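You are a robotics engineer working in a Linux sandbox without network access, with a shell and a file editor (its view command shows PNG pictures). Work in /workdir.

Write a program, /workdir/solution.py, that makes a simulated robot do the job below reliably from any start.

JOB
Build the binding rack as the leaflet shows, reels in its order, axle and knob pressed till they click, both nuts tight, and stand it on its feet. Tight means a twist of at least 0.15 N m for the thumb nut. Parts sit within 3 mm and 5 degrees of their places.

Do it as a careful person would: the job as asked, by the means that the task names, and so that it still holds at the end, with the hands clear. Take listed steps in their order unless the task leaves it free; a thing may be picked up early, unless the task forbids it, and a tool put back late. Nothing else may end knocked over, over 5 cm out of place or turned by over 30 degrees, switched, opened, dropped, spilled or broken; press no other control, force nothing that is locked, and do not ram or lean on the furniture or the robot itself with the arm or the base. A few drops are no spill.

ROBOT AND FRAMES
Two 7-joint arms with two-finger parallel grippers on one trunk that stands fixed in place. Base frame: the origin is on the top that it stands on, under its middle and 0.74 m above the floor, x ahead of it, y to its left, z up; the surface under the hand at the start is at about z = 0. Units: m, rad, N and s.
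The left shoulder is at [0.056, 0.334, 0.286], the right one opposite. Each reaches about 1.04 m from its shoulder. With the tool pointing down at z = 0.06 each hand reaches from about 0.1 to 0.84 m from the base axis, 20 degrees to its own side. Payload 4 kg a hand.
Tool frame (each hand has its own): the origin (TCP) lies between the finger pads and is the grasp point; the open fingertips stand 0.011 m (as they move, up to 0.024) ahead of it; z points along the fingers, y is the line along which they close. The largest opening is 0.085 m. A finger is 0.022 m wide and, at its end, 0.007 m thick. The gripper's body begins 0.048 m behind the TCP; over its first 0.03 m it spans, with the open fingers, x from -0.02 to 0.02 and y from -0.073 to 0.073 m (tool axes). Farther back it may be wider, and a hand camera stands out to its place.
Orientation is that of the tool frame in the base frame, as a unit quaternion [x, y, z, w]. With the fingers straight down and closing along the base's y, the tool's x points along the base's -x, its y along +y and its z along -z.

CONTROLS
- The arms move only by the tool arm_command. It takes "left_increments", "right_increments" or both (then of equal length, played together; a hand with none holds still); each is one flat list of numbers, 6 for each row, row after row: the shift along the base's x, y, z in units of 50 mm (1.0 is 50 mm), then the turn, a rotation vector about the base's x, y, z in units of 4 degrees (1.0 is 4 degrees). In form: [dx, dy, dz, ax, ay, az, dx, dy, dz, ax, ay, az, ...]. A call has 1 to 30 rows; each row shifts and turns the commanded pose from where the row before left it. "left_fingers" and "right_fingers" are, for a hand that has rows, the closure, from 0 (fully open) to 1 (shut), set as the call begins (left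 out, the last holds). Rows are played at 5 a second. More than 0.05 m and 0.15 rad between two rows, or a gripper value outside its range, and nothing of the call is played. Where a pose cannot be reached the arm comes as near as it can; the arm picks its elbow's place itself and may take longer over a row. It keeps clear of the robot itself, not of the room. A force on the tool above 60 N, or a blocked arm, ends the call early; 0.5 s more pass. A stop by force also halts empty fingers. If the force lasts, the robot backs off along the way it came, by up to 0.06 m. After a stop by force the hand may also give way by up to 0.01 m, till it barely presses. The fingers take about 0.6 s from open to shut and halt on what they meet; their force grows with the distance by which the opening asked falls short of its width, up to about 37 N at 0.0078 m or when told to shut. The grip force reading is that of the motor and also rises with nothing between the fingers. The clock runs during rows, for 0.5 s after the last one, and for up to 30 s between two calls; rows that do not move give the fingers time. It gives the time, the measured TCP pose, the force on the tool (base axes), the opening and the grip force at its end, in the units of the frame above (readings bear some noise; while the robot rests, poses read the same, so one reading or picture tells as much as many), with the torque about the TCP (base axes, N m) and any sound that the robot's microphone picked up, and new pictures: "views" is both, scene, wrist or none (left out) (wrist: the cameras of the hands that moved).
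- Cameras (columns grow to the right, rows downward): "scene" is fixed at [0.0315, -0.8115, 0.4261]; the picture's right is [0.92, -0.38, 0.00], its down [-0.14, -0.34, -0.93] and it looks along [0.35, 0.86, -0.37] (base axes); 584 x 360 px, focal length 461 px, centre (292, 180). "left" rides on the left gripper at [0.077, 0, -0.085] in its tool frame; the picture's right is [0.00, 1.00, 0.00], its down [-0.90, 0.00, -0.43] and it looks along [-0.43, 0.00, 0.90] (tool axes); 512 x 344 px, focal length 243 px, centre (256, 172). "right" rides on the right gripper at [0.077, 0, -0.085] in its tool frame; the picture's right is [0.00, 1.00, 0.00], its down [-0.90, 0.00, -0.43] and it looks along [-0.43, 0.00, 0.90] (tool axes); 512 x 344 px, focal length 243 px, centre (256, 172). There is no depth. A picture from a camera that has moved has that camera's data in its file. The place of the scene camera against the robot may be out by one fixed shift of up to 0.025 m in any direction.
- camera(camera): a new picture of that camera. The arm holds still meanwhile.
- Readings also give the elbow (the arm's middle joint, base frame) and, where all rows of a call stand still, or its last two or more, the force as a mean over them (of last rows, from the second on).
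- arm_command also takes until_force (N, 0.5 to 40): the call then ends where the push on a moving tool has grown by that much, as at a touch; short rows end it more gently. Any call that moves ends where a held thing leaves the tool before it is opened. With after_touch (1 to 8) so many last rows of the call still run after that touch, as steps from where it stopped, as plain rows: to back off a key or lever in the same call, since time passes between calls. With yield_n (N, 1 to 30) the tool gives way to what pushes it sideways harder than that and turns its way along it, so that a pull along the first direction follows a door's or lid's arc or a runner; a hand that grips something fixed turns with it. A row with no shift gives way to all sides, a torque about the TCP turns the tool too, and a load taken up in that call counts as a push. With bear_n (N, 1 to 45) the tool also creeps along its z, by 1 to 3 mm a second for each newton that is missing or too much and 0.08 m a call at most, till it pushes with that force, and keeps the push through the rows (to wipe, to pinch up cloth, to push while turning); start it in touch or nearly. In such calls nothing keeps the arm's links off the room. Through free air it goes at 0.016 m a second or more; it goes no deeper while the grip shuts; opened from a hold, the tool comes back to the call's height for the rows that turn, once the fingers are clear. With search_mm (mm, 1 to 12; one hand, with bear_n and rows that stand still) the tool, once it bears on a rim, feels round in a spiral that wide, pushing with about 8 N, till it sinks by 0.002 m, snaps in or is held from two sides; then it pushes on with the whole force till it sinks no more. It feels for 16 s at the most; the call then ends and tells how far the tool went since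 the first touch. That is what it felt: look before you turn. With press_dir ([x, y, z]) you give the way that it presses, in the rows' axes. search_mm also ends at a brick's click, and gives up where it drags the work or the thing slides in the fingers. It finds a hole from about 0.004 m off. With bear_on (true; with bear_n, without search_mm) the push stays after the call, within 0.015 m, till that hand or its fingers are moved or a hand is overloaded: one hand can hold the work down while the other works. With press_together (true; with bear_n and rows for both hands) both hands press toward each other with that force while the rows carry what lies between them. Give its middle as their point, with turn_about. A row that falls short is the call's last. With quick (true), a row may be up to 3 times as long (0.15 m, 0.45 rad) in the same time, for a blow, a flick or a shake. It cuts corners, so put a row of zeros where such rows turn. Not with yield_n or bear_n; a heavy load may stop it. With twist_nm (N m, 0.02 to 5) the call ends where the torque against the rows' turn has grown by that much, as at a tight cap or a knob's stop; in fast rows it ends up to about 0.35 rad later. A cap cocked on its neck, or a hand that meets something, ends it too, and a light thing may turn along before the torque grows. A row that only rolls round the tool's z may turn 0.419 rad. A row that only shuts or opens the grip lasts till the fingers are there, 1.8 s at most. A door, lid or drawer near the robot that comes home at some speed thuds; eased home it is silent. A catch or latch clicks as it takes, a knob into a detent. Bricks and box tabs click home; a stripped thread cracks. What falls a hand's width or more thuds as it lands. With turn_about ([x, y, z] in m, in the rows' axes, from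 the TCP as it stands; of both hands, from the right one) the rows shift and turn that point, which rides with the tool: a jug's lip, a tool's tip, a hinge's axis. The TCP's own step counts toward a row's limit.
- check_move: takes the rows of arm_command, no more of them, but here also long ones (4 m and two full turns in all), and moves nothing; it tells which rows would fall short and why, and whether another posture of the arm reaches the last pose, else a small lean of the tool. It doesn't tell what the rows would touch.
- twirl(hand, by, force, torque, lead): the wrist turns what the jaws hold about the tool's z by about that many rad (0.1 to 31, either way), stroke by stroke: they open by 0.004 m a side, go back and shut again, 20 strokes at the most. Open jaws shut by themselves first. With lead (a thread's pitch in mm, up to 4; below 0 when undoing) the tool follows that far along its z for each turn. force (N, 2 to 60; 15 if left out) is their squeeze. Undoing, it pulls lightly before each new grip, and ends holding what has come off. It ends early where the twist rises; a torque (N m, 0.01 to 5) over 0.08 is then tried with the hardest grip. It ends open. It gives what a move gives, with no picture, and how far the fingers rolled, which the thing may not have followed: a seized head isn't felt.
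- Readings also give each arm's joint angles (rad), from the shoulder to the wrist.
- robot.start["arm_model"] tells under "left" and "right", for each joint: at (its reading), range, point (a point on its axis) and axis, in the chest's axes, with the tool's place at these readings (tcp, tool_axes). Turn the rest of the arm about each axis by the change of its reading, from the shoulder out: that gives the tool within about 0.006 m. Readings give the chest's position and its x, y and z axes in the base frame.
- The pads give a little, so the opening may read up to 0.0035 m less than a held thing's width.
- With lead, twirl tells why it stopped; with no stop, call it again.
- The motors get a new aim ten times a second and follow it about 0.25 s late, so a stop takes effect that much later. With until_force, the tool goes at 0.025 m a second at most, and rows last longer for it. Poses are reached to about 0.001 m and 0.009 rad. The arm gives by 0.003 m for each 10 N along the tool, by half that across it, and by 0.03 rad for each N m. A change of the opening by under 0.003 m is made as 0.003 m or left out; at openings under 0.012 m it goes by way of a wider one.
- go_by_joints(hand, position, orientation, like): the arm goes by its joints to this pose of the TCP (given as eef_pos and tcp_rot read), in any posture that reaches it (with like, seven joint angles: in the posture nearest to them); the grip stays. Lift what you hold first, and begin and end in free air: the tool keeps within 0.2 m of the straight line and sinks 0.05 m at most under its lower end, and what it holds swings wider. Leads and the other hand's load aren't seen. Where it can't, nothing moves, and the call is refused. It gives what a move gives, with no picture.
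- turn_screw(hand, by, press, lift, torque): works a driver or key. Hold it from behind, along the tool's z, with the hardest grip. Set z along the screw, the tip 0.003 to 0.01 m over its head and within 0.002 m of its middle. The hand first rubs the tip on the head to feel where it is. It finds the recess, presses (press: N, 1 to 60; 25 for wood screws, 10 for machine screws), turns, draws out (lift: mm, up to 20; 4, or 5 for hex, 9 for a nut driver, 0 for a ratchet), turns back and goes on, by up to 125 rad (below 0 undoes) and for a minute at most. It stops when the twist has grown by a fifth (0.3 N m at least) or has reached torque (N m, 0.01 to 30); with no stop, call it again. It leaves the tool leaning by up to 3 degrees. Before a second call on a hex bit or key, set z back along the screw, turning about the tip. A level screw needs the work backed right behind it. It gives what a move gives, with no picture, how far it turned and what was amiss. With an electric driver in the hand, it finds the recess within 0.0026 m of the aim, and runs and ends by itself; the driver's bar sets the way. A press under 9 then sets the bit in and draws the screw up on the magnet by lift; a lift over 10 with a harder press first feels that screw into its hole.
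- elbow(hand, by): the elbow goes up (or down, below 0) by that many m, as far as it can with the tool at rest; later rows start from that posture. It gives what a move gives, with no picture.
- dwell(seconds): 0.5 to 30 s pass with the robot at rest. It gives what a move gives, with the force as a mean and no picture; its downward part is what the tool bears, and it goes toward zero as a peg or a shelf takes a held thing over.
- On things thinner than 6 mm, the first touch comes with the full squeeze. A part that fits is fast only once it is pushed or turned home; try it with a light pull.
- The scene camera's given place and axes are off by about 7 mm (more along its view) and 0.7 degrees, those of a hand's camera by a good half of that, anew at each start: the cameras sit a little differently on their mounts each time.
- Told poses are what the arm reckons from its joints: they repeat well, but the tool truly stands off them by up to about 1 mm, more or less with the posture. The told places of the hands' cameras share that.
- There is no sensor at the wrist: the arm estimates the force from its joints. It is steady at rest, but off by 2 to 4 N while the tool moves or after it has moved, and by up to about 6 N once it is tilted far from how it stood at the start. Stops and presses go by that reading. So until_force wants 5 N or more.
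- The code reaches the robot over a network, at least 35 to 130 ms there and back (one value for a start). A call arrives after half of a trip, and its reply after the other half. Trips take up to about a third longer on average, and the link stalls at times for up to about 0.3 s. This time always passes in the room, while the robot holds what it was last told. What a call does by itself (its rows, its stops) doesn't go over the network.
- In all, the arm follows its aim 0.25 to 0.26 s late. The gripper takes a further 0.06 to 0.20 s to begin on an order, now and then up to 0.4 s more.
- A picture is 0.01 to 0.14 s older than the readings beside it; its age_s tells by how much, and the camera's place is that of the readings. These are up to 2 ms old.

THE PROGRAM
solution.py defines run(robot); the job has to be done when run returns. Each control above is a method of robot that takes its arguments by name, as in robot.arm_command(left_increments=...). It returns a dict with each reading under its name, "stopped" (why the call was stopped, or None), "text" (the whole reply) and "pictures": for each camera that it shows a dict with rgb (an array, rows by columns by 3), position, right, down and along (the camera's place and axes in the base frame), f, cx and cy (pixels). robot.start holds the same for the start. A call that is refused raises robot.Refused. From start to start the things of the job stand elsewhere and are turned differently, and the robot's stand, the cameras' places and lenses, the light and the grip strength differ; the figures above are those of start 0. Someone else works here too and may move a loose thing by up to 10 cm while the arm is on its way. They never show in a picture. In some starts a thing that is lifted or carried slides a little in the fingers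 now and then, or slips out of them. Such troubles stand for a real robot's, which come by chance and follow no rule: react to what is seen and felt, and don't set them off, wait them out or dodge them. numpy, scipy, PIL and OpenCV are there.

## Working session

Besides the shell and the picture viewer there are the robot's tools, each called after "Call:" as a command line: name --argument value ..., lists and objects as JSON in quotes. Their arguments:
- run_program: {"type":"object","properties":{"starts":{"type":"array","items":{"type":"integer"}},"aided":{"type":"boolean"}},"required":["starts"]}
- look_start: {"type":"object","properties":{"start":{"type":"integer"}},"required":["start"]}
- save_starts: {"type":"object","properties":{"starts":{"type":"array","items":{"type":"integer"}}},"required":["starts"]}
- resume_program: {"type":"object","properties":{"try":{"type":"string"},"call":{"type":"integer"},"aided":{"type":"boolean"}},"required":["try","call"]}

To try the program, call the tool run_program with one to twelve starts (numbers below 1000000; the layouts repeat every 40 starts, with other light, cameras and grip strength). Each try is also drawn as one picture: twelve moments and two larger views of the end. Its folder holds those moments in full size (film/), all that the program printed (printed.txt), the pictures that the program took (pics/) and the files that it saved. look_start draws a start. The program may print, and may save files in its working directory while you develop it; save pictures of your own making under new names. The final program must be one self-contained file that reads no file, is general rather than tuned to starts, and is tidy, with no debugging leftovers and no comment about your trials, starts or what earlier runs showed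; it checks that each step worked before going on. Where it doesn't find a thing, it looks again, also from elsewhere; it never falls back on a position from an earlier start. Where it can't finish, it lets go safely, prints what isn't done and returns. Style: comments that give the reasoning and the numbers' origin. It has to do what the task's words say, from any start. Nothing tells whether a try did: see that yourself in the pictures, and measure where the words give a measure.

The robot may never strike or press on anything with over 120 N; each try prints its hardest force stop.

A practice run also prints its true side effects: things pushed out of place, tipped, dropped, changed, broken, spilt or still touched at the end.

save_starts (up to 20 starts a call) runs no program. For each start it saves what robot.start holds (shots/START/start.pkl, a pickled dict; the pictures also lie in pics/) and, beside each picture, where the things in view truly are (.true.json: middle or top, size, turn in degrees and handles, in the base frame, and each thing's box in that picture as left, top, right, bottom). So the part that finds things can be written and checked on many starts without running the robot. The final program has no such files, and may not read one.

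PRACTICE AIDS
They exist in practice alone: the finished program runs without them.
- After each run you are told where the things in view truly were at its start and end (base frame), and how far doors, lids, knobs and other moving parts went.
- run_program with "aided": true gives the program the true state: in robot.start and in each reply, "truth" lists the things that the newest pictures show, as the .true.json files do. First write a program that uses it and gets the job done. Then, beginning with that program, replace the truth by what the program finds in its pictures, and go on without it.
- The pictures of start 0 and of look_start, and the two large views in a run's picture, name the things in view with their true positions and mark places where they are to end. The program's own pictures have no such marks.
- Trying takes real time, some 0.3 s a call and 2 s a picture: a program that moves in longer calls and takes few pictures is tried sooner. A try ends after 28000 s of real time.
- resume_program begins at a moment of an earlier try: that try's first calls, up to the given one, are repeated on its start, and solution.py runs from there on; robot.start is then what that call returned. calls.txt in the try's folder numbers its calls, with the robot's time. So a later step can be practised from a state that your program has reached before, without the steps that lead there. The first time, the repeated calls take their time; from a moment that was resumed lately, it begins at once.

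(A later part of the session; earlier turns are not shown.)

Call:
run_program --starts '[96,80,82,93,95,81,83,84,85,86,87,88]' --aided true

```text
start 96: the program ran to its end; ended at 1850 s after 1100 calls; force stops 0; side effects: none; picture: runs/034_start96/film.png
truly, at the start (base frame, m): rack frame middle [0.381, 0.053, 0.107], turned -91.0 degrees; spacer ring middle [0.296, 0.225, 0.005], turned 37.0 degrees; binding reel middle [0.33, -0.318, 0.015], turned -100.0 degrees; spacer ring middle [0.24, -0.184, 0.005], turned -138.0 degrees; binding reel middle [0.237, -0.049, 0.015], turned 155.0 degrees; spacer ring middle [0.349, 0.209, 0.005], turned -93.0 degrees; binding reel middle [0.415, -0.433, 0.015], turned -10.0 degrees; spacer ring middle [0.165, -0.095, 0.005], turned -113.0 degrees; binding reel middle [0.098, -0.185, 0.015], turned -51.0 degrees; spacer ring middle [0.316, -0.177, 0.005], turned 156.0 degrees; rail sleeve middle [0.502, 0.383, 0.06], turned -63.0 degrees; rail sleeve middle [0.525, 0.339, 0.06], turned -63.0 degrees; rail sleeve middle [0.547, 0.294, 0.06], turned -63.0 degrees; rail sleeve middle [0.57, 0.25, 0.06], turned -63.0 degrees; end cheek middle [0.158, 0.084, 0.007], turned -172.0 degrees; reel axle middle [0.478, 0.43, 0.11], turned -63.0 degrees
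truly, at the end (base frame, m): rack frame middle [0.205, -0.067, 0.059], turned -45.0 degrees; spacer ring middle [0.265, -0.006, 0.091], turned 135.0 degrees; binding reel middle [0.251, -0.021, 0.092], turned -45.0 degrees; spacer ring middle [0.179, -0.093, 0.091], turned -45.0 degrees; binding reel middle [0.222, -0.05, 0.091], turned 135.0 degrees; spacer ring middle [0.151, -0.121, 0.092], turned 135.0 degrees; binding reel middle [0.193, -0.079, 0.092], turned -45.0 degrees; spacer ring middle [0.208, -0.064, 0.092], turned -45.0 degrees; binding reel middle [0.165, -0.107, 0.092], turned -45.0 degrees; spacer ring middle [0.236, -0.035, 0.091], turned 135.0 degrees; rail sleeve middle [0.203, 0.005, 0.019], turned -45.0 degrees; rail sleeve middle [0.277, -0.069, 0.019], turned 135.0 degrees; rail sleeve middle [0.142, -0.058, 0.018], turned -45.0 degrees; rail sleeve middle [0.215, -0.131, 0.019], turned -45.0 degrees; end cheek middle [0.143, -0.13, 0.059], turned -45.0 degrees; reel axle middle [0.204, -0.068, 0.092], turned 136.0 degrees
Mishap: the axle did not click
Mishap: the axle has been moved
Mishap: the spacer slipped out of the left hand
The rack is built and stands on its feet.

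start 80: the program ran to its end; ended at 1450 s after 876 calls; force stops 0; side effects: none; picture: runs/034_start80/film.png
truly, at the start (base frame, m): rack frame middle [0.291, 0.066, 0.107], turned 92.0 degrees; spacer ring middle [0.42, -0.174, 0.005], turned 16.0 degrees; binding reel middle [0.168, -0.228, 0.015], turned 67.0 degrees; spacer ring middle [0.197, -0.053, 0.005], turned 90.0 degrees; binding reel middle [0.371, -0.259, 0.015], turned -16.0 degrees; spacer ring middle [0.431, -0.421, 0.005], turned 173.0 degrees; binding reel middle [0.155, -0.135, 0.015], turned 23.0 degrees; spacer ring middle [0.408, 0.02, 0.005], turned -145.0 degrees; binding reel middle [0.374, -0.071, 0.015], turned 26.0 degrees; spacer ring middle [0.236, -0.292, 0.005], turned -77.0 degrees; rail sleeve middle [0.474, 0.337, 0.06], turned -89.0 degrees; rail sleeve middle [0.475, 0.287, 0.06], turned -89.0 degrees; rail sleeve middle [0.475, 0.237, 0.06], turned -89.0 degrees; rail sleeve middle [0.476, 0.187, 0.06], turned -89.0 degrees; end cheek middle [0.241, 0.253, 0.007], turned -74.0 degrees; reel axle middle [0.473, 0.39, 0.11], turned -89.0 degrees
truly, at the end (base frame, m): rack frame middle [0.397, -0.068, 0.059], turned 45.0 degrees; binding reel middle [0.35, -0.023, 0.092], turned 44.0 degrees; binding reel middle [0.379, -0.051, 0.091], turned 46.0 degrees; binding reel middle [0.408, -0.08, 0.091], turned 43.0 degrees; spacer ring middle [0.45, -0.122, 0.091], turned -135.0 degrees; binding reel middle [0.436, -0.108, 0.091], turned 44.0 degrees; rail sleeve middle [0.398, 0.003, 0.018], turned -135.0 degrees; rail sleeve middle [0.387, -0.131, 0.018], turned -135.0 degrees; rail sleeve middle [0.46, -0.058, 0.018], turned -135.0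 degrees; rail sleeve middle [0.325, -0.07, 0.017], turned 45.0 degrees; end cheek middle [0.46, -0.13, 0.059], turned 45.0 degrees; thumb nut middle [0.505, -0.103, 0.018], turned 45.0 degrees; thumb nut middle [0.432, -0.177, 0.018], turned -135.0 degrees; axle knob middle [0.472, -0.143, 0.092], turned 46.0 degrees; thread box middle [0.21, -0.61, 0.015], turned -2.0 degrees
Mishap: the red reel is no longer where it was
The rack is built and stands on its feet.

start 82: the program ran to its end; ended at 1376 s after 825 calls; force stops 0; side effects: none; picture: runs/034_start82/film.png
truly, at the start (base frame, m): rack frame middle [0.39, 0.083, 0.107], turned -87.0 degrees; spacer ring middle [0.471, -0.274, 0.005], turned 38.0 degrees; binding reel middle [0.22, -0.153, 0.015], turned 91.0 degrees; spacer ring middle [0.345, -0.116, 0.005], turned 119.0 degrees; binding reel middle [0.214, -0.072, 0.015], turned -110.0 degrees; spacer ring middle [0.484, 0.149, 0.005], turned 7.0 degrees; binding reel middle [0.306, -0.248, 0.015], turned -67.0 degrees; spacer ring middle [0.127, -0.198, 0.005], turned -21.0 degrees; binding reel middle [0.388, -0.256, 0.015], turned 0.0 degrees; spacer ring middle [0.447, -0.174, 0.005], turned 167.0 degrees; rail sleeve middle [0.419, 0.429, 0.06], turned -100.0 degrees; rail sleeve middle [0.41, 0.379, 0.06], turned -100.0 degrees; rail sleeve middle [0.401, 0.33, 0.06], turned -100.0 degrees; rail sleeve middle [0.392, 0.281, 0.06], turned -100.0 degrees; end cheek middle [0.181, 0.111, 0.007], turned -86.0 degrees; reel axle middle [0.429, 0.481, 0.11], turned -100.0 degrees
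truly, at the end (base frame, m): rack frame middle [0.242, -0.068, 0.059], turned -45.0 degrees; spacer ring middle [0.274, -0.036, 0.091], turned 135.0 degrees; binding reel middle [0.288, -0.021, 0.091], turned -45.0 degrees; spacer ring middle [0.302, -0.007, 0.091], turned 135.0 degrees; binding reel middle [0.259, -0.051, 0.091], turned -45.0 degrees; spacer ring middle [0.189, -0.122, 0.091], turned -44.0 degrees; binding reel middle [0.231, -0.079, 0.091], turned -45.0 degrees; spacer ring middle [0.217, -0.093, 0.091], turned -45.0 degrees; binding reel middle [0.203, -0.108, 0.091], turned -42.0 degrees; spacer ring middle [0.245, -0.065, 0.091], turned 136.0 degrees; rail sleeve middle [0.253, -0.131, 0.018], turned -45.0 degrees; rail sleeve middle [0.179, -0.058, 0.018], turned -45.0 degrees; rail sleeve middle [0.314, -0.069, 0.018], turned 136.0 degrees; rail sleeve middle [0.24, 0.004, 0.018], turned 135.0 degrees; end cheek middle [0.181, -0.131, 0.059], turned -45.0 degrees; reel axle middle [0.242, -0.068, 0.092], turned -45.0 degrees
The rack is built and stands on its feet.

start 93: the program ran to its end; ended at 1446 s after 861 calls; force stops 0; side effects: none; picture: runs/034_start93/film.png
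truly, at the start (base frame, m): rack frame middle [0.346, -0.121, 0.107], turned -103.0 degrees; spacer ring middle [0.354, -0.248, 0.005], turned -49.0 degrees; binding reel middle [0.301, -0.416, 0.015], turned 139.0 degrees; spacer ring middle [0.136, -0.242, 0.005], turned 175.0 degrees; binding reel middle [0.218, -0.561, 0.015], turned 101.0 degrees; spacer ring middle [0.116, -0.175, 0.005], turned -82.0 degrees; binding reel middle [0.019, -0.433, 0.015], turned -56.0 degrees; spacer ring middle [0.191, -0.136, 0.005], turned -174.0 degrees; binding reel middle [0.135, -0.057, 0.015], turned 117.0 degrees; spacer ring middle [0.4, -0.506, 0.005], turned 33.0 degrees; rail sleeve middle [0.422, 0.2, 0.06], turned -95.0 degrees; rail sleeve middle [0.418, 0.15, 0.06], turned -95.0 degrees; rail sleeve middle [0.414, 0.1, 0.06], turned -95.0 degrees; rail sleeve middle [0.41, 0.05, 0.06], turned -95.0 degrees; end cheek middle [0.214, 0.131, 0.007], turned 28.0 degrees; reel axle middle [0.426, 0.253, 0.11], turned -95.0 degrees
truly, at the end (base frame, m): rack frame middle [0.241, 0.014, 0.059], turned -134.0 degrees; spacer ring middle [0.302, -0.045, 0.092], turned -134.0 degrees; binding reel middle [0.288, -0.032, 0.092], turned 45.0 degrees; spacer ring middle [0.245, 0.011, 0.091], turned 46.0 degrees; binding reel middle [0.259, -0.003, 0.092], turned 46.0 degrees; binding reel middle [0.23, 0.025, 0.091], turned -135.0 degrees; spacer ring middle [0.216, 0.039, 0.091], turned 46.0 degrees; binding reel middle [0.201, 0.053, 0.091], turned 46.0 degrees; spacer ring middle [0.274, -0.018, 0.091], turned 46.0 degrees; rail sleeve middle [0.178, 0.003, 0.018], turned -134.0 degrees; rail sleeve middle [0.251, 0.077, 0.018], turned -134.0 degrees; rail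 sleeve middle [0.24, -0.058, 0.018], turned -134.0 degrees; rail sleeve middle [0.313, 0.016, 0.017], turned -134.0 degrees; end cheek middle [0.178, 0.075, 0.059], turned -134.0 degrees; thumb nut middle [0.205, 0.122, 0.018], turned 46.0 degrees; axle knob middle [0.166, 0.088, 0.092], turned -134.0 degrees
Mishap: the nut slipped out of the left hand
The rack is built and stands on its feet.

start 95: the program ran to its end; ended at 1376 s after 813 calls; force stops 0; side effects: none; picture: runs/034_start95/film.png
truly, at the start (base frame, m): rack frame middle [0.386, 0.061, 0.107], turned 63.0 degrees; spacer ring middle [0.37, -0.2, 0.005], turned -72.0 degrees; binding reel middle [0.096, 0.014, 0.015], turned 106.0 degrees; spacer ring middle [0.45, -0.321, 0.005], turned -3.0 degrees; binding reel middle [0.519, -0.361, 0.015], turned 176.0 degrees; spacer ring middle [0.308, -0.158, 0.005], turned 105.0 degrees; binding reel middle [0.229, 0.069, 0.015], turned 142.0 degrees; spacer ring middle [0.186, -0.142, 0.005], turned -144.0 degrees; binding reel middle [0.471, -0.181, 0.015], turned 82.0 degrees; spacer ring middle [0.49, -0.246, 0.005], turned 162.0 degrees; rail sleeve middle [0.475, 0.367, 0.06], turned -90.0 degrees; rail sleeve middle [0.475, 0.317, 0.06], turned -90.0 degrees; rail sleeve middle [0.475, 0.267, 0.06], turned -90.0 degrees; rail sleeve middle [0.475, 0.217, 0.06], turned -90.0 degrees; end cheek middle [0.337, 0.327, 0.007], turned -52.0 degrees; reel axle middle [0.475, 0.42, 0.11], turned -90.0 degrees
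truly, at the end (base frame, m): rack frame middle [0.202, -0.064, 0.059], turned -46.0 degrees; spacer ring middle [0.205, -0.06, 0.091], turned 130.0 degrees; binding reel middle [0.248, -0.019, 0.092], turned 135.0 degrees; spacer ring middle [0.176, -0.089, 0.091], turned 134.0 degrees; binding reel middle [0.219, -0.046, 0.092], turned -46.0 degrees; spacer ring middle [0.234, -0.033, 0.092], turned 135.0 degrees; binding reel middle [0.19, -0.075, 0.091], turned -46.0 degrees; spacer ring middle [0.262, -0.005, 0.092], turned -46.0 degrees; binding reel middle [0.161, -0.103, 0.091], turned -46.0 degrees; spacer ring middle [0.147, -0.117, 0.091], turned 134.0 degrees; rail sleeve middle [0.201, 0.008, 0.018], turned -45.0 degrees; rail sleeve middle [0.273, -0.066, 0.019], turned 134.0 degrees; rail sleeve middle [0.139, -0.054, 0.018], turned 134.0 degrees; rail sleeve middle [0.211, -0.128, 0.018], turned 134.0 degrees; end cheek middle [0.139, -0.126, 0.059], turned -46.0 degrees; reel axle middle [0.201, -0.065, 0.092], turned 134.0 degrees
The rack is built and stands on its feet.

start 81: the program ran to its end; ended at 1750 s after 1068 calls; force stops 0; side effects: none; picture: runs/034_start81/film.png
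truly, at the start (base frame, m): rack frame middle [0.339, 0.13, 0.107], turned -173.0 degrees; spacer ring middle [-0.019, -0.086, 0.005], turned -150.0 degrees; binding reel middle [0.269, -0.019, 0.015], turned 72.0 degrees; spacer ring middle [0.183, 0.129, 0.005], turned -135.0 degrees; binding reel middle [0.29, -0.21, 0.015], turned -77.0 degrees; binding reel middle [0.041, -0.227, 0.015], turned -158.0 degrees; spacer ring middle [0.07, -0.156, 0.005], turned -63.0 degrees; binding reel middle [0.155, -0.185, 0.015], turned 110.0 degrees; spacer ring middle [0.366, -0.025, 0.005], turned -150.0 degrees; rail sleeve middle [0.349, 0.419, 0.06], turned -107.0 degrees; rail sleeve middle [0.334, 0.372, 0.06], turned -107.0 degrees; rail sleeve middle [0.319, 0.324, 0.06], turned -107.0 degrees; rail sleeve middle [0.304, 0.276, 0.06], turned -107.0 degrees; end cheek middle [0.173, 0.616, 0.007], turned 167.0 degrees; reel axle middle [0.365, 0.47, 0.11], turned -107.0 degrees; thumb nut middle [0.094, 0.13, 0.007], turned -95.0 degrees
truly, at the end (base frame, m): rack frame middle [0.203, -0.015, 0.059], turned -46.0 degrees; binding reel middle [0.249, 0.031, 0.092], turned 135.0 degrees; binding reel middle [0.221, 0.003, 0.092], turned -46.0 degrees; binding reel middle [0.191, -0.026, 0.092], turned -45.0 degrees; binding reel middle [0.163, -0.054, 0.092], turned 134.0 degrees; rail sleeve middle [0.202, 0.057, 0.018], turned -46.0 degrees; rail sleeve middle [0.275, -0.017, 0.019], turned -46.0 degrees; rail sleeve middle [0.14, -0.004, 0.018], turned -46.0 degrees; rail sleeve middle [0.213, -0.078, 0.019], turned -46.0 degrees; end cheek middle [0.14, -0.076, 0.059], turned -46.0 degrees; thumb nut middle [0.094, -0.049, 0.018], turned -46.0 degrees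; thumb nut middle [0.167, -0.123, 0.019], turned -46.0 degrees; axle knob middle [0.127, -0.088, 0.092], turned 134.0 degrees; address label middle [0.345, -0.54, 0.075], turned -90.0 degrees; label feeder middle [0.371, -0.54, 0.038], turned -90.0 degrees; chalk box middle [0.223, -0.51, 0.012], turned -93.0 degrees
Mishap: the axle does not come to rest in its place
Mishap: the red reel slipped out of the left hand
Mishap: the right arm was stopped (right hand): the held thing left the tool; the commanded pose is now the measured one
Mishap: the teal reel slipped out of the right hand
Mishap: the spacer does not come to rest in its place
Mishap: the spacer does not come to rest in its place
The rack is built and stands on its feet.

start 83: the program ran to its end; ended at 1282 s after 801 calls; force stops 0; side effects: none; picture: runs/034_start83/film.png
truly, at the start (base frame, m): rack frame middle [0.338, 0.154, 0.107], turned -8.0 degrees; spacer ring middle [0.453, 0.211, 0.005], turned 10.0 degrees; binding reel middle [0.117, -0.063, 0.015], turned -56.0 degrees; spacer ring middle [0.158, -0.254, 0.005], turned -127.0 degrees; binding reel middle [0.342, -0.231, 0.015], turned 154.0 degrees; spacer ring middle [0.189, -0.084, 0.005], turned 37.0 degrees; binding reel middle [0.15, 0.146, 0.015], turned 64.0 degrees; spacer ring middle [0.374, -0.154, 0.005], turned 88.0 degrees; binding reel middle [0.41, -0.073, 0.015], turned -18.0 degrees; spacer ring middle [0.331, -0.063, 0.005], turned -5.0 degrees; rail sleeve middle [0.401, 0.434, 0.06], turned -84.0 degrees; rail sleeve middle [0.407, 0.384, 0.06], turned -84.0 degrees; rail sleeve middle [0.412, 0.334, 0.06], turned -84.0 degrees; rail sleeve middle [0.417, 0.285, 0.06], turned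 -84.0 degrees; end cheek middle [0.222, 0.339, 0.007], turned 180.0 degrees; reel axle middle [0.396, 0.486, 0.11], turned -84.0 degrees
truly, at the end (base frame, m): rack frame middle [0.297, -0.009, 0.059], turned -14.0 degrees; spacer ring middle [0.317, 0.074, 0.091], turned 166.0 degrees; binding reel middle [0.312, 0.054, 0.091], turned -14.0 degrees; spacer ring middle [0.279, -0.083, 0.092], turned 166.0 degrees; binding reel middle [0.303, 0.014, 0.091], turned 166.0 degrees; spacer ring middle [0.308, 0.035, 0.091], turned 166.0 degrees; binding reel middle [0.294, -0.025, 0.092], turned 166.0 degrees; spacer ring middle [0.289, -0.044, 0.092], turned -12.0 degrees; binding reel middle [0.284, -0.064, 0.092], turned -14.0 degrees; spacer ring middle [0.298, -0.005, 0.091], turned -13.0 degrees; rail sleeve middle [0.339, -0.058, 0.018], turned 167.0 degrees; rail sleeve middle [0.238, -0.034, 0.018], turned 167.0 degrees; rail sleeve middle [0.359, 0.027, 0.018], turned 167.0 degrees; rail sleeve middle [0.258, 0.051, 0.018], turned 167.0 degrees; end cheek middle [0.276, -0.095, 0.059], turned -14.0 degrees; reel axle middle [0.297, -0.01, 0.092], turned 167.0 degrees
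The rack is built and stands on its feet.

start 84: the program ran to its end; ended at 1559 s after 966 calls; force stops 0; side effects: none; picture: runs/034_start84/film.png
truly, at the start (base frame, m): rack frame middle [0.374, 0.14, 0.107], turned -10.0 degrees; spacer ring middle [0.101, -0.006, 0.005], turned -163.0 degrees; binding reel middle [0.287, -0.273, 0.015], turned 171.0 degrees; binding reel middle [0.458, -0.226, 0.015], turned 46.0 degrees; binding reel middle [0.149, 0.091, 0.015], turned 10.0 degrees; spacer ring middle [0.331, -0.339, 0.005], turned -90.0 degrees; binding reel middle [0.316, -0.138, 0.015], turned 55.0 degrees; spacer ring middle [0.447, -0.053, 0.005], turned -73.0 degrees; rail sleeve middle [0.514, 0.442, 0.06], turned -97.0 degrees; rail sleeve middle [0.509, 0.392, 0.06], turned -97.0 degrees; rail sleeve middle [0.503, 0.342, 0.06], turned -97.0 degrees; rail sleeve middle [0.497, 0.293, 0.06], turned -97.0 degrees; end cheek middle [0.183, 0.456, 0.007], turned 85.0 degrees; reel axle middle [0.52, 0.494, 0.11], turned -97.0 degrees; thumb nut middle [0.425, 0.488, 0.007], turned -171.0 degrees; thumb nut middle [0.332, 0.277, 0.007], turned -77.0 degrees
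truly, at the end (base frame, m): rack frame middle [0.321, -0.019, 0.059], turned -16.0 degrees; spacer ring middle [0.323, -0.015, 0.091], turned 164.0 degrees; binding reel middle [0.339, 0.044, 0.091], turned 164.0 degrees; spacer ring middle [0.311, -0.053, 0.091], turned -16.0 degrees; binding reel middle [0.328, 0.004, 0.091], turned 164.0 degrees; spacer ring middle [0.345, 0.063, 0.091], turned -16.0 degrees; binding reel middle [0.317, -0.034, 0.091], turned -16.0 degrees; spacer ring middle [0.3, -0.092, 0.091], turned 164.0 degrees; binding reel middle [0.306, -0.073, 0.091], turned -16.0 degrees; spacer ring middle [0.334, 0.025, 0.091], turned 164.0 degrees; rail sleeve middle [0.285, 0.043, 0.018], turned -16.0 degrees; rail sleeve middle [0.361, -0.069, 0.018], turned -16.0 degrees; rail sleeve middle [0.261, -0.04, 0.018], turned 164.0 degrees; rail sleeve middle [0.385, 0.014, 0.018], turned 164.0 degrees; end cheek middle [0.296, -0.103, 0.059], turned -16.0 degrees; reel axle middle [0.321, -0.02, 0.092], turned 164.0 degrees
Mishap: the sleeve does not come to rest in its place
Mishap: the sleeve does not come to rest in its place
Mishap: the cheek slipped out of the left hand
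The rack is built and stands on its feet.

start 85: the program ran to its end; ended at 1409 s after 864 calls; force stops 0; side effects: none; picture: runs/034_start85/film.png
truly, at the start (base frame, m): rack frame middle [0.293, -0.08, 0.107], turned -180.0 degrees; spacer ring middle [0.315, -0.192, 0.005], turned -72.0 degrees; binding reel middle [0.359, -0.405, 0.015], turned 13.0 degrees; spacer ring middle [0.402, -0.093, 0.005], turned -153.0 degrees; binding reel middle [0.217, -0.397, 0.015], turned 131.0 degrees; spacer ring middle [0.284, -0.315, 0.005], turned -153.0 degrees; binding reel middle [0.153, -0.281, 0.015], turned -83.0 degrees; spacer ring middle [0.273, -0.246, 0.005], turned -163.0 degrees; binding reel middle [0.385, -0.224, 0.015], turned 21.0 degrees; spacer ring middle [0.301, -0.526, 0.005], turned 168.0 degrees; rail sleeve middle [0.442, 0.262, 0.06], turned -96.0 degrees; rail sleeve middle [0.437, 0.212, 0.06], turned -96.0 degrees; rail sleeve middle [0.431, 0.163, 0.06], turned -96.0 degrees; rail sleeve middle [0.426, 0.113, 0.06], turned -96.0 degrees; end cheek middle [0.126, 0.188, 0.007], turned -155.0 degrees; reel axle middle [0.447, 0.315, 0.11], turned -96.0 degrees
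truly, at the end (base frame, m): rack frame middle [0.305, 0.086, 0.059], turned 177.0 degrees; binding reel middle [0.302, 0.021, 0.091], turned 177.0 degrees; binding reel middle [0.304, 0.061, 0.091], turned 177.0 degrees; binding reel middle [0.306, 0.102, 0.091], turned 177.0 degrees; binding reel middle [0.308, 0.142, 0.091], turned -3.0 degrees; rail sleeve middle [0.255, 0.126, 0.018], turned 177.0 degrees; rail sleeve middle [0.359, 0.12, 0.017], turned 177.0 degrees; rail sleeve middle [0.251, 0.039, 0.018], turned 177.0 degrees; rail sleeve middle [0.354, 0.033, 0.018], turned -3.0 degrees; end cheek middle [0.31, 0.174, 0.059], turned 177.0 degrees; reel axle middle [0.305, 0.087, 0.092], turned 177.0 degrees; thumb nut middle [0.259, 0.19, 0.018], turned -3.0 degrees; thumb nut middle [0.363, 0.184, 0.018], turned 177.0 degrees; axle knob middle [0.311, 0.191, 0.092], turned 177.0 degrees
Mishap: the red reel slipped out of the right hand
Mishap: the frame is no longer where it was
The rack is built and stands on its feet.

start 86: the program ran to its end; ended at 2015 s after 1132 calls; force stops 0; side effects: none; picture: runs/034_start86/film.png
truly, at the start (base frame, m): rack frame middle [0.196, 0.331, 0.107], turned 3.0 degrees; spacer ring middle [0.221, -0.211, 0.005], turned -129.0 degrees; spacer ring middle [0.386, 0.172, 0.005], turned -102.0 degrees; binding reel middle [0.393, -0.18, 0.015], turned 154.0 degrees; spacer ring middle [0.287, 0.078, 0.005], turned -64.0 degrees; binding reel middle [0.233, -0.124, 0.015], turned -48.0 degrees; spacer ring middle [0.403, -0.343, 0.005], turned -131.0 degrees; binding reel middle [0.395, 0.019, 0.015], turned 11.0 degrees; spacer ring middle [0.202, 0.018, 0.005], turned 125.0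 degrees; rail sleeve middle [0.415, 0.455, 0.06], turned -89.0 degrees; rail sleeve middle [0.416, 0.405, 0.06], turned -89.0 degrees; rail sleeve middle [0.417, 0.355, 0.06], turned -89.0 degrees; rail sleeve middle [0.418, 0.305, 0.06], turned -89.0 degrees; end cheek middle [0.194, 0.14, 0.007], turned -90.0 degrees; reel axle middle [0.413, 0.508, 0.11], turned -89.0 degrees; thumb nut middle [0.495, 0.297, 0.007], turned 153.0 degrees
truly, at the end (base frame, m): rack frame middle [0.269, 0.148, 0.059], turned -7.0 degrees; spacer ring middle [0.269, 0.152, 0.091], turned 173.0 degrees; binding reel middle [0.277, 0.213, 0.092], turned 173.0 degrees; binding reel middle [0.272, 0.172, 0.092], turned 173.0 degrees; spacer ring middle [0.259, 0.073, 0.091], turned -7.0 degrees; binding reel middle [0.267, 0.132, 0.092], turned -7.0 degrees; spacer ring middle [0.264, 0.112, 0.092], turned 173.0 degrees; binding reel middle [0.262, 0.092, 0.091], turned -7.0 degrees; spacer ring middle [0.274, 0.193, 0.092], turned 173.0 degrees; rail sleeve middle [0.213, 0.117, 0.018], turned 173.0 degrees; rail sleeve middle [0.328, 0.191, 0.019], turned 173.0 degrees; rail sleeve middle [0.224, 0.204, 0.019], turned 173.0 degrees; rail sleeve middle [0.316, 0.104, 0.019], turned 173.0 degrees; end cheek middle [0.258, 0.061, 0.059], turned -7.0 degrees; thumb nut middle [0.308, 0.041, 0.019], turned 173.0 degrees; thumb nut middle [0.205, 0.054, 0.018], turned 172.0 degrees
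Mishap: the red reel is no longer where it was
Mishap: the spacer slipped out of the left hand
Mishap: the hands cannot get at the spacer as they need to
Mishap: the sleeve slipped out of the left hand
The rack is built and stands on its feet.

start 87: the program ran to its end; ended at 1429 s after 859 calls; force stops 0; side effects: none; picture: runs/034_start87/film.png
truly, at the start (base frame, m): rack frame middle [0.259, 0.052, 0.107], turned -90.0 degrees; spacer ring middle [0.324, -0.22, 0.005], turned 36.0 degrees; binding reel middle [0.301, -0.317, 0.015], turned -42.0 degrees; binding reel middle [0.245, -0.09, 0.015], turned -67.0 degrees; binding reel middle [0.094, 0.006, 0.015], turned -71.0 degrees; spacer ring middle [0.032, -0.106, 0.005], turned 134.0 degrees; binding reel middle [0.121, -0.21, 0.015], turned -54.0 degrees; spacer ring middle [0.39, -0.013, 0.005], turned -7.0 degrees; rail sleeve middle [0.399, 0.366, 0.06], turned -77.0 degrees; rail sleeve middle [0.411, 0.317, 0.06], turned -77.0 degrees; rail sleeve middle [0.422, 0.268, 0.06], turned -77.0 degrees; rail sleeve middle [0.433, 0.22, 0.06], turned -77.0 degrees; end cheek middle [0.184, 0.458, 0.007], turned 92.0 degrees; reel axle middle [0.388, 0.417, 0.11], turned -77.0 degrees; thumb nut middle [0.364, 0.494, 0.007], turned 127.0 degrees; rack leaflet middle [0.534, -0.048, 0.133], turned -90.0 degrees
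truly, at the end (base frame, m): rack frame middle [0.243, -0.066, 0.059], turned 1.0 degrees; spacer ring middle [0.243, 0.02, 0.091], turned -180.0 degrees; binding reel middle [0.242, 0.0, 0.091], turned 1.0 degrees; spacer ring middle [0.244, -0.142, 0.092], turned 1.0 degrees; binding reel middle [0.243, -0.041, 0.091], turned 1.0 degrees; spacer ring middle [0.243, -0.062, 0.091], turned 0.0 degrees; binding reel middle [0.243, -0.082, 0.091], turned 1.0 degrees; spacer ring middle [0.243, -0.102, 0.092], turned 0.0 degrees; binding reel middle [0.244, -0.122, 0.091], turned 0.0 degrees; spacer ring middle [0.243, -0.02, 0.091], turned 0.0 degrees; rail sleeve middle [0.19, -0.016, 0.018], turned 180.0 degrees; rail sleeve middle [0.295, -0.015, 0.018], turned -179.0 degrees; rail sleeve middle [0.296, -0.103, 0.018], turned 0.0 degrees; rail sleeve middle [0.191, -0.104, 0.018], turned 0.0 degrees; end cheek middle [0.244, -0.154, 0.059], turned 1.0 degrees; reel axle middle [0.243, -0.066, 0.092], turned 0.0 degrees
Mishap: the spacer slipped out of the right hand
The rack is built and stands on its feet.

start 88: the program ran to its end; ended at 1571 s after 926 calls; force stops 0; side effects: none; picture: runs/034_start88/film.png
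truly, at the start (base frame, m): rack frame middle [0.266, 0.157, 0.107], turned 26.0 degrees; spacer ring middle [0.403, 0.218, 0.005], turned 127.0 degrees; binding reel middle [0.374, -0.188, 0.015], turned 164.0 degrees; spacer ring middle [0.283, 0.007, 0.005], turned -178.0 degrees; binding reel middle [0.333, -0.318, 0.015], turned -141.0 degrees; spacer ring middle [0.223, 0.041, 0.005], turned 94.0 degrees; binding reel middle [0.09, -0.217, 0.015], turned 108.0 degrees; spacer ring middle [0.227, -0.01, 0.005], turned 65.0 degrees; binding reel middle [0.429, -0.281, 0.015], turned -37.0 degrees; spacer ring middle [0.283, -0.096, 0.005], turned -142.0 degrees; rail sleeve middle [0.426, 0.467, 0.06], turned -109.0 degrees; rail sleeve middle [0.41, 0.42, 0.06], turned -109.0 degrees; rail sleeve middle [0.394, 0.373, 0.06], turned -109.0 degrees; rail sleeve middle [0.378, 0.325, 0.06], turned -109.0 degrees; end cheek middle [0.218, 0.501, 0.007], turned -62.0 degrees; reel axle middle [0.443, 0.518, 0.11], turned -109.0 degrees
truly, at the end (base frame, m): rack frame middle [0.314, 0.005, 0.059], turned 16.0 degrees; spacer ring middle [0.323, -0.029, 0.092], turned -164.0 degrees; binding reel middle [0.296, 0.068, 0.092], turned -164.0 degrees; spacer ring middle [0.29, 0.087, 0.092], turned 16.0 degrees; binding reel middle [0.307, 0.029, 0.092], turned -164.0 degrees; spacer ring middle [0.301, 0.049, 0.092], turned -164.0 degrees; binding reel middle [0.318, -0.01, 0.092], turned 16.0 degrees; spacer ring middle [0.312, 0.009, 0.092], turned 16.0 degrees; binding reel middle [0.329, -0.048, 0.091], turned -164.0 degrees; spacer ring middle [0.334, -0.068, 0.092], turned -164.0 degrees; rail sleeve middle [0.274, -0.045, 0.018], turned -164.0 degrees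; rail sleeve middle [0.374, -0.016, 0.018], turned -164.0 degrees; rail sleeve middle [0.351, 0.068, 0.019], turned 16.0 degrees; rail sleeve middle [0.251, 0.039, 0.018], turned -164.0 degrees; end cheek middle [0.338, -0.079, 0.059], turned 16.0 degrees; reel axle middle [0.314, 0.005, 0.092], turned -164.0 degrees
Mishap: the fingers did not close on the nut
The rack is built and stands on its feet.
```

```bash
cd /workdir && for d in runs/034_*; do echo "== $d $(tail -1 $d/dev.txt)"; grep -o "heard: [a-z ,]*" $d/dev.txt | sort | uniq -c | tr '\n' ';'; echo; grep -n "heard: snap\|heard: pop" $d/dev.txt | cut -c1-130; done; head -30 runs/034_start88/dev.txt | cut -c1-200
```

```text
== runs/034_start80 real 3762 s, cpu 49 s
      2 heard: snap;
40:  53 t125 r158 arm_c l 2  [0.2581 0.0641 0.1696] F [-1.5  2.  24.5] w 0.0095  ['heard: snap']
798:  823 t1356 r3526 arm_c l 2  [0.2585 0.0766 0.2473] F [-2.9  4.4 37.3] w 0.0  ['heard: snap']
== runs/034_start81 real 3951 s, cpu 69 s
      2 heard: snap;      2 heard: thud;
97:  107 t204 r256 arm_c l 2  [0.3417 0.095  0.1849] F [-4.   3.2 23.8] w 0.0095  ['heard: snap']
1000:  1015 t1647 r3638 arm_c r 2  [0.3409 0.0995 0.2323] F [-4.4 -6.5 26. ] w 0.0257  ['heard: snap']
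== runs/034_start82 real 3483 s, cpu 49 s
      2 heard: snap;
43:  58 t121 r162 arm_c l 2  [0.4238 0.0834 0.1692] F [-6.1  0.1 22.6] w 0.0099  ['heard: snap']
741:  776 t1291 r3211 arm_c l 2  [0.4257 0.0789 0.2314] F [-4.3  3.2 24.7] w 0.0255  ['heard: snap']
== runs/034_start83 real 3261 s, cpu 42 s
      2 heard: snap;
39:  52 t111 r150 arm_c l 2  [0.3423 0.1845 0.1698] F [-2.1 -0.3 16.6] w 0.0096  ['heard: snap']
746:  774 t1236 r3122 arm_c l 2  [0.343  0.1838 0.2323] F [-4.   2.9 15.6] w 0.0255  ['heard: snap']
== runs/034_start84 real 4007 s, cpu 48 s
      2 heard: snap;
42:  57 t117 r129 arm_c l 2  [0.3792 0.17   0.1696] F [-2.2  1.  18.6] w 0.0101  ['heard: snap']
908:  938 t1510 r3852 arm_c l 2  [0.3752 0.1699 0.2324] F [-6.4  4.3 25. ] w 0.0256  ['heard: snap']
== runs/034_start85 real 3588 s, cpu 48 s
      2 heard: snap;      1 heard: thud;
53:  66 t129 r177 arm_c l 2  [ 0.2955 -0.1182  0.1681] F [-0.9  3.8 24.6] w 0.0099  ['heard: snap']
869:  836 t1356 r3441 arm_c l 2  [ 0.2934 -0.113   0.2322] F [ 0.8  1.7 23.8] w 0.0256  ['heard: snap']
== runs/034_start86 real 3835 s, cpu 198 s
      2 heard: snap;      2 heard: thud;
57:  68 t147 r184 arm_c l 2  [0.2806 0.3325 0.1695] F [-1.8 -0.8 15.6] w 0.0101  ['heard: snap']
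1127:  1106 t1970 r3687 arm_c l 6 {'until_force': 7.0} [0.2952 0.3457 0.2336] F [ 1.7 -0.9 -3.1] w 0.026  ['heard: snap', "stopped
== runs/034_start87 real 3584 s, cpu 78 s
      2 heard: snap;
55:  67 t157 r224 arm_c l 8 {'until_force': 7.0} [0.313  0.1004 0.1694] F [ 0.   1.  -3.8] w 0.01  ['heard: snap', "stopped in row
784:  815 t1339 r3261 arm_c l 2  [0.3075 0.0953 0.233 ] F [-2.9  2.6 19.7] w 0.0256  ['heard: snap']
== runs/034_start88 real 3540 s, cpu 71 s
      2 heard: snap;
40:  55 t128 r149 arm_c l 2  [0.2516 0.1861 0.1698] F [-3.2 -2.2 12.1] w 0.0096  ['heard: snap']
852:  898 t1519 r3388 arm_c l 2  [0.2581 0.1952 0.2325] F [-1.7  0.3 18. ] w 0.026  ['heard: snap']
== runs/034_start93 real 3565 s, cpu 57 s
      2 heard: snap;
50:  67 t129 r170 arm_c l 2  [ 0.3783 -0.1313  0.1694] F [-2.9  2.4 22.2] w 0.0097  ['heard: snap']
776:  816 t1353 r3300 arm_c r 2  [ 0.3847 -0.135   0.2329] F [-4.3 -0.2 20.2] w 0.026  ['heard: snap']
== runs/034_start95 real 3471 s, cpu 52 s
      2 heard: snap;
45:  59 t131 r165 arm_c l 2  [0.358  0.0743 0.1682] F [-3.3  0.3 28.2] w 0.0096  ['heard: snap']
768:  765 t1281 r3172 arm_c r 2  [0.3607 0.0934 0.2325] F [-2.1 -2.  18.4] w 0.0261  ['heard: snap']
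== runs/034_start96 real 3922 s, cpu 124 s
      2 heard: snap;
258:  292 t580 r578 arm_c l 2  [0.4204 0.0751 0.1269] F [-2.7  2.9 18.6] w 0.0096  ['heard: snap']
993:  1051 t1764 r3669 arm_c r 2  [0.4223 0.0472 0.2343] F [-3.3 -1.8 25.9] w 0.0251  ['heard: snap']
  1 t14 r9 go_by r   [ 0.4199 -0.0474  0.3843] F [-1.  -1.3 -1.1] w 0.0853 dq 0.01 
  4 t20 r13 go_by r   [ 0.3271 -0.1497  0.3843] F [0.4 2.1 0.1] w 0.0853 dq 0.14 
  7 t28 r19 go_by r   [ 0.2999 -0.3029  0.3844] F [-0.2  1.6  3. ] w 0.0853 dq 0.04 
  10 t40 r27 go_by r   [ 0.3758 -0.3539  0.3841] F [-1.6  2.   1.5] w 0.0853 dq 0.09 
  13 t50 r34 go_by l   [0.35   0.1868 0.4288] F [ 0. -1.  0.] w 0.0853 dq 0.08 
  14 t55 r37 go_by l   [0.33   0.1468 0.3843] F [-0.4 -1.7  0.9] w 0.0853 dq 0.08 
  17 t62 r42 go_by l   [0.2774 0.22   0.3843] F [-0.7 -2.7  1.8] w 0.0853 dq 0.02 
  20 t69 r47 go_by l   [0.4803 0.2133 0.3838] F [-0.4 -1.3 -0.2] w 0.0853 dq 0.05 
  23 t72 r51 go_by l   [0.3038 0.3963 0.3842] F [ 1.6 -3.6  0.2] w 0.0853 dq 0.03 
    screw_plans -> [(np.float64(1.55), 'left', 4.5), (np.float64(1.58), 'left', 4.5), (np.float64(1.58), 'left', 4.5), (np.float64(1.87), 'right', 3.0)] cpu 2
    screw_plans -> [(np.float64(1.48), 'right', 4.5), (np.float64(1.71), 'left', 4.5), (np.float64(2.1), 'left', 4.5), (np.float64(2.93), 'right', 4.5)] cpu 2
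## ckpt 25 step 0
  26 t92 r112 go_by r   [ 0.2368 -0.5072  0.4505] F [-0.4  0.3  1.6] w 0.0853 dq 0.01 
  27 t94 r113 arm_c l 1 {'left_fingers': 0.72} [0.3038 0.3963 0.3841] F [ 1.2 -3.7  0.3] w 0.0239  
  28 t96 r114 go_by l   [0.4443 0.5175 0.3018] F [ 0.7 -2.1 -0.1] w 0.0239 dq 0.04 
== take axle [0.4436 0.5171 0.004 ] left lean 0 side -34 cost 0.10
    measure v30 axle True 50/0.84 50/0.84 50/0.84 moved [ 0.   0.1 -0. ] turn [0. 0. 0.] est-true [ 0.7 -0.8  0.5] tilt 0
  31 t99 r117 arm_c l 7  [0.443  0.5167 0.216 ] F [ 2.  -3.4  0.8] w 0.0239  
    measure v33 axle True 50/0.86 50/0.86 50/0.86 moved [ 0.7 -0.6 -0. ] turn [0. 0. 0.] est-true [ 1.4 -1.4  0.5] tilt 0
  34 t102 r119 arm_c l 4  [0.4444 0.5169 0.1834] F [-1.9 -1.6  1.5] w 0.0239  
  35 t103 r120 arm_c l 5 {'until_force': 10.0} [0.4443 0.5172 0.1719] F [-0.6 -2.4  1.1] w 0.0239  
  36 t104 r121 arm_c l 3  [0.4448 0.5157 0.1719] F [ 0.3 -1.9  1.6] w 0.0239  
  38 t106 r123 arm_c l 2  [0.4443 0.5175 0.1719] F [ 1.5 -0.8  1.4] w 0.0239  
  40 t108 r124 arm_c l 2  [0.4442 0.5162 0.1719] F [ 0.4 -0.1  0.2] w 0.0239  
  42 t110 r126 arm_c l 1 {'left_fingers': 1.0} [0.4443 0.5163 0.1717] F [0.4 0.  0.2] w 0.0096  
  43 t112 r129 arm_c l 6  [0.4448 0.516  0.217 ] F [ 1.5 -2.6 -1.3] w 0.0096  
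  44 t114 r131 arm_c l 7  [0.4432 0.5172 0.3015] F [-0.9 -1.2 -1.3] w 0.0096  
## ckpt 44 lower 0
== bring left axle frame [0.2517 0.1868 0.002 ] [-0. -0.  1.]
  45 t118 r135 go_by l   [0.2508 0.187  0.2193] F [ 1.8 -0.5 -0.2] w 0.0096 dq 0.05 
```

```bash
cd /workdir && cat exp/dev.py
```

```text
# ---- development harness
import pickle as _pk, time as _tm
np.set_printoptions(precision=4, suppress=True, linewidth=170)
_LOG=open('dev.txt','w'); _NV=[0]; _N=[0]; _T0=_tm.time()
_print=print
def dbg(*a): _print(*a,file=_LOG,flush=True)
_call=Hands.call
def _call2(self,control,**k):
    _N[0]+=1
    try: st=_call(self,control,**k)
    except Exception as e: dbg(_N[0],'REFUSED',control,e); raise
    h=k.get('hand') or ('left' if 'left_increments' in k else 'right'); o=self.reading
    ex=[l[:150] for l in o['text'].split('\n') if not l.startswith(('left_','right_','chest','t:','left joints','right joints'))]
    n=len(k.get(h+'_increments',[]))//6
    ex=[e for e in ex if e]
    if n==1 and len(k)==1 and not ex: return st
    dbg(' ',_N[0],'t%.0f'%o['t'],'r%.0f'%(_tm.time()-_T0),control[:5],h[0],n or '',{a:(round(b,2) if isinstance(b,float) else b) for a,b in k.items() if a not in('hand','position','orientation','like') and 'incr' not in a} or '',np.array(o[h+'_eef_pos']),'F',np.array(o[h+'_ft_force']),'w',o[h+'_gripper_width'],('dq %.2f'%np.abs(np.array(k['like'])-self.joints(h)).max()) if 'like' in k else '',ex or '')
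    return st
Hands.call=_call2
_K={'frame':'rack frame','spacer':'spacer ring','reel':'binding reel','sleeve':'rail sleeve','cheek':'end cheek','axle':'reel axle','nut':'thumb nut','knob':'axle knob','holder':'rail holder'}
def _mid(t): return t.pose.at((0,-0.033,0.1075)) if t.kind=='frame' else t.middle
_vinit=View.__init__
def _vinit2(self,picture,mount,tool,opening,parts):
    _vinit(self,picture,mount,tool,opening,parts)
    import sys; f=sys._getframe(1); st=[]
    while f and len(st)<5: st.append(f.f_code.co_name); f=f.f_back
    hand=sys._getframe(1).f_locals.get('hand'); H=sys._getframe(1).f_locals.get('self')
    things=[(t.kind,t.name,t.pose.p,t.pose.R,t.lost) for t in getattr(H,'things',[])]
    self.n=_N[0]
    for tr in (getattr(getattr(H,'robot',None),'_truth',None) or []) if things else []:
        c=[t for t in H.things if _K.get(t.kind)==tr['name'] and t.kind!='holder']
        if c:
            e,t=min(((_mid(t)-tr['centre'],t) for t in c),key=lambda x:np.linalg.norm(x[0]))
            if np.linalg.norm(e)>(0.004 if t in H.held.values() else 0.008): dbg('    OFF v%d'%_N[0],tr['name'],tr['centre'],'tilt',tr['tilt'],'nearest',t.name,(e*1000).round(0),'held' if t in H.held.values() else '','lost' if any(t.lost for t in c) else '')
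    _VIEWS=open('views_%02d.pkl'%(_NV[0]//50),'ab'); _NV[0]+=1
    _pk.dump(dict(n=_N[0],hand=hand,corner=getattr(H,'corner',None),carriers=[t.carrier and H.things.index(t.carrier) for t in getattr(H,'things',[])],stack=st,picture=picture,mount=mount.copy(),p=tool.p,R=tool.R,opening=opening,parts=parts,things=things,truth=getattr(getattr(H,'robot',None),'_truth',None)),_VIEWS); _VIEWS.close()
View.__init__=_vinit2
class _Robot:
    def __init__(s,r): s._r=r; s._truth=r.start.get('truth')
    def __getattr__(s,a): return getattr(s._r,a)
    def camera(s,**k):
        _N[0]+=1; o=s._r.camera(**k); s._truth=o.get('truth'); return o
    def check_move(s,**k):
        _N[0]+=1; return s._r.check_move(**k)
def _true(H,thing):
    K={'frame':'rack frame','spacer':'spacer ring','reel':'binding reel','sleeve':'rail sleeve','cheek':'end cheek','axle':'reel axle','nut':'thumb nut','knob':'axle knob','holder':'rail holder'}
    m=_mid(thing)
    c=[t for t in getattr(H.robot,'_truth',None) or [] if t['name']==K[thing.kind]]
    if not c: return ''
    t=min(c,key=lambda t:np.linalg.norm(t['centre']-m))
    return 'est-true %s tilt %s'%(((m-t['centre'])*1000).round(1),t.get('tilt'))+(' dyaw %.1f'%np.degrees(wrap(thing.pose.yaw-np.radians(t['yaw']))) if thing.kind in BOARDS else '')
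_last=[]
_fit=fit
def fit(*a,**k):
    _last.append(_fit(*a,**k)); return _last[-1]
def _wrap(name,get):
    f=getattr(Lookout,name)
    def g(self,view,x,*a,**k):
        t=get(self,x); p=t.pose; _last.clear(); r='LOST'
        try: r=f(self,view,x,*a,**k); return r
        finally: dbg('   ',name,'v%s'%([v.n for v in view] if isinstance(view,list) else view.n),t.name,r,' '.join('%d/%.2f'%l[0] for l in _last),'moved',((t.middle-(p@t.pose.inverse()).at(t.middle))*1000).round(1),'turn',np.degrees(to_rotvec(t.pose.R@p.R.T)).round(1),_true(self,t))
    setattr(Lookout,name,g)
_wrap('measure',lambda s,x:x); _wrap('measure_hold',lambda s,x:s.held[x])
def _trace(cls,name,before=None,after=None):
    f=getattr(cls,name)
    def g(self,*a,**k):
        if before: dbg('==',name,*before(self,*a,**k))
        c=_tm.process_time(); r=f(self,*a,**k)
        if after: dbg('   ',name,'->',*after(self,r,*a,**k),'cpu %.0f'%(_tm.process_time()-c))
        return r
    setattr(cls,name,g)
_trace(Handler,'take',lambda s,t,w:(t.name,t.pose.p,w.hand,'lean %.0f'%np.degrees(w.tag.lean),'side %.0f'%np.degrees(heading(w.poses[-1].R[:,0])),'cost %.2f'%w.cost))
_trace(Handler,'feel_in',lambda s,h,top:('SHORT',s.held[h].name,s.held[h].pose.p,top),lambda s,r,h,top:(r,s.held[h].pose.p))
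_trace(Handler,'lower',None,lambda s,r,h,pl:(s.held[h].name,'off seat',((s.held[h].pose.p-pl.pose.p)*1000).round(1)))
_trace(Job,'put_down',lambda s,h:(h,s.held[h].name))
_trace(Lookout,'find',lambda s,t,pl=():(t.name,t.pose.p,len(pl)),lambda s,r,t,pl=():(t.middle,'tilt %.0f'%np.degrees(np.arccos(np.clip(t.pose.R[2,2],-1,1))),'ASKEW' if t.askew else '',t.carrier and t.carrier.name,_true(s,t)))
_SEARCH=open('searches.pkl','wb'); _sight=Search.sightings
def _sight2(s,places,hints=()):
    T=s.known+[s.thing]+s.thing.riders; c=_tm.process_time()
    _pk.dump(dict(views=[v.n for v in s.views],low=s.low,high=s.high,things=[(t.kind,t.colour,t.pose.p,t.pose.R,T.index(t.carrier) if t.carrier in T else None) for t in T],k=len(s.known),places=[(c_ and T.index(c_),p.p,p.R) for c_,p in places if c_ is None or c_ in T]),_SEARCH); _SEARCH.flush()
    r=_sight(s,places,hints)
    dbg('    sightings v%d'%s.views[0].n,len(s.views),'size %.2f'%(s.high-s.low).max(),' | '.join('%.2f %s t%.0f%s%s'%(x.score,x.middle.round(3),np.degrees(np.arccos(np.clip(x.seat.R[2,2],-1,1))),' A'*bool(x.askew),' seat'*bool(x.carrier)) for x in r[:4]),'cpu %.0f'%(_tm.process_time()-c))
    return r
Search.sightings=_sight2
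_trace(Job,'rescue',lambda s,t:(t.name,t.middle,t.rescues),lambda s,r,t:(r,))
_trace(Handler,'bring',lambda s,h,pl:(h,s.held[h].name,pl.carrier and pl.carrier.name,pl.pose.p,pl.pose.R[:,2].round(1)))
_trace(RackHandler,'reach_round',lambda s,w:(w.hand,'lean %.0f'%np.degrees(w.tag.lean),w.tag.pose.p,'cost %.2f'%w.cost,'route',len(w.poses),'frame',s.frame.pose.p,'yaw %.0f'%np.degrees(s.frame.pose.yaw)))
_trace(Job,'make_room',lambda s,w,th:([t.name for t in th],),lambda s,r,w,th:())
_trace(RackHandler,'wrench',None,lambda s,r,h,n,*a:(r,'turns %.2f'%(n.turned/2/np.pi)))
_trace(RackHandler,'screw_plans',None,lambda s,r,n:([(round(c,2),h.hand,t[0].tag) for c,h,t in r[:4]],))
def print(*a): _print(*a); dbg('PRINT',*a)
import io as _io, base64 as _b64, zlib as _zl, types as _ty, traceback as _tb
class _P(_pk.Pickler):
    def persistent_id(s,o):
        if isinstance(o,Pose):
            for k,(_,seat) in enumerate(STEPS):
                if o is seat: return 'STEP%d'%k
        if isinstance(o,(type,_ty.FunctionType)) and globals().get(o.__name__) is o and o.__module__==Pose.__module__: return o.__name__
class _U(_pk.Unpickler):
    def persistent_load(s,n): return STEPS[int(n[4:])][1] if n.startswith('STEP') else globals()[n]
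def ckpt(job,label='',**extra):
    d={k:v for k,v in job.__dict__.items() if k not in('robot',)}
    d['reading']={k:v for k,v in job.reading.items() if k not in('pictures','truth')}
    with open('ck_%d.pkl'%_N[0],'wb') as f: _P(f).dump((d,extra))
    dbg('## ckpt',_N[0],label)
def _ck(cls,name):
    if not hasattr(cls,name): return
    f=getattr(cls,name)
    def g(self,*a,**k):
        ckpt(self,name+' %d'%self.done); return f(self,*a,**k)
    setattr(cls,name,g)
for _n in ('step','lower','tighten','stand_up','press_home','find_lost_'): _ck(Job,_n)
_STATE=None
def experiment(job,extra): job.build()
_run=run
def run(robot):
    _pk.dump({k:v for k,v in robot.start.items() if k!='pictures'},open('start.pkl','wb'))
    try:
        if _STATE:
            d,extra=_U(_io.BytesIO(_zl.decompress(_b64.b64decode(_STATE[1])))).load(); _N[0]=_STATE[0]
            job=Job.__new__(Job); job.__dict__.update(d); job.robot=_Robot(robot)
            if not hasattr(job,'done'):
                job.done=len(job.frame.riders); job.fast=set(job.frame.riders[:1]); job.way_out=dict.fromkeys(HANDS)
                for k,r in enumerate(job.frame.riders): r.seat=STEPS[k][1]
            for t in job.things: t.__dict__.setdefault('turned',0.0); t.__dict__.setdefault('askew',False); t.__dict__.setdefault('mishaps',0); t.__dict__.setdefault('rescues',0)
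            job.__dict__.setdefault('cleared',set()); job.__dict__.setdefault('mishaps',0)
            if isinstance(job.heard,list): job.heard=collections.Counter(snap=sum(t.kind in ONE_WAY for t in job.fast)); job.tight=job.fast
            experiment(job,extra)
        else: _run(_Robot(robot))
    except Exception: dbg(_tb.format_exc(limit=-3)); print('EXC',_tb.format_exc().splitlines()[-1])
    finally: dbg('real %.0f s, cpu %.0f s'%(_tm.time()-_T0,_tm.process_time()))
```

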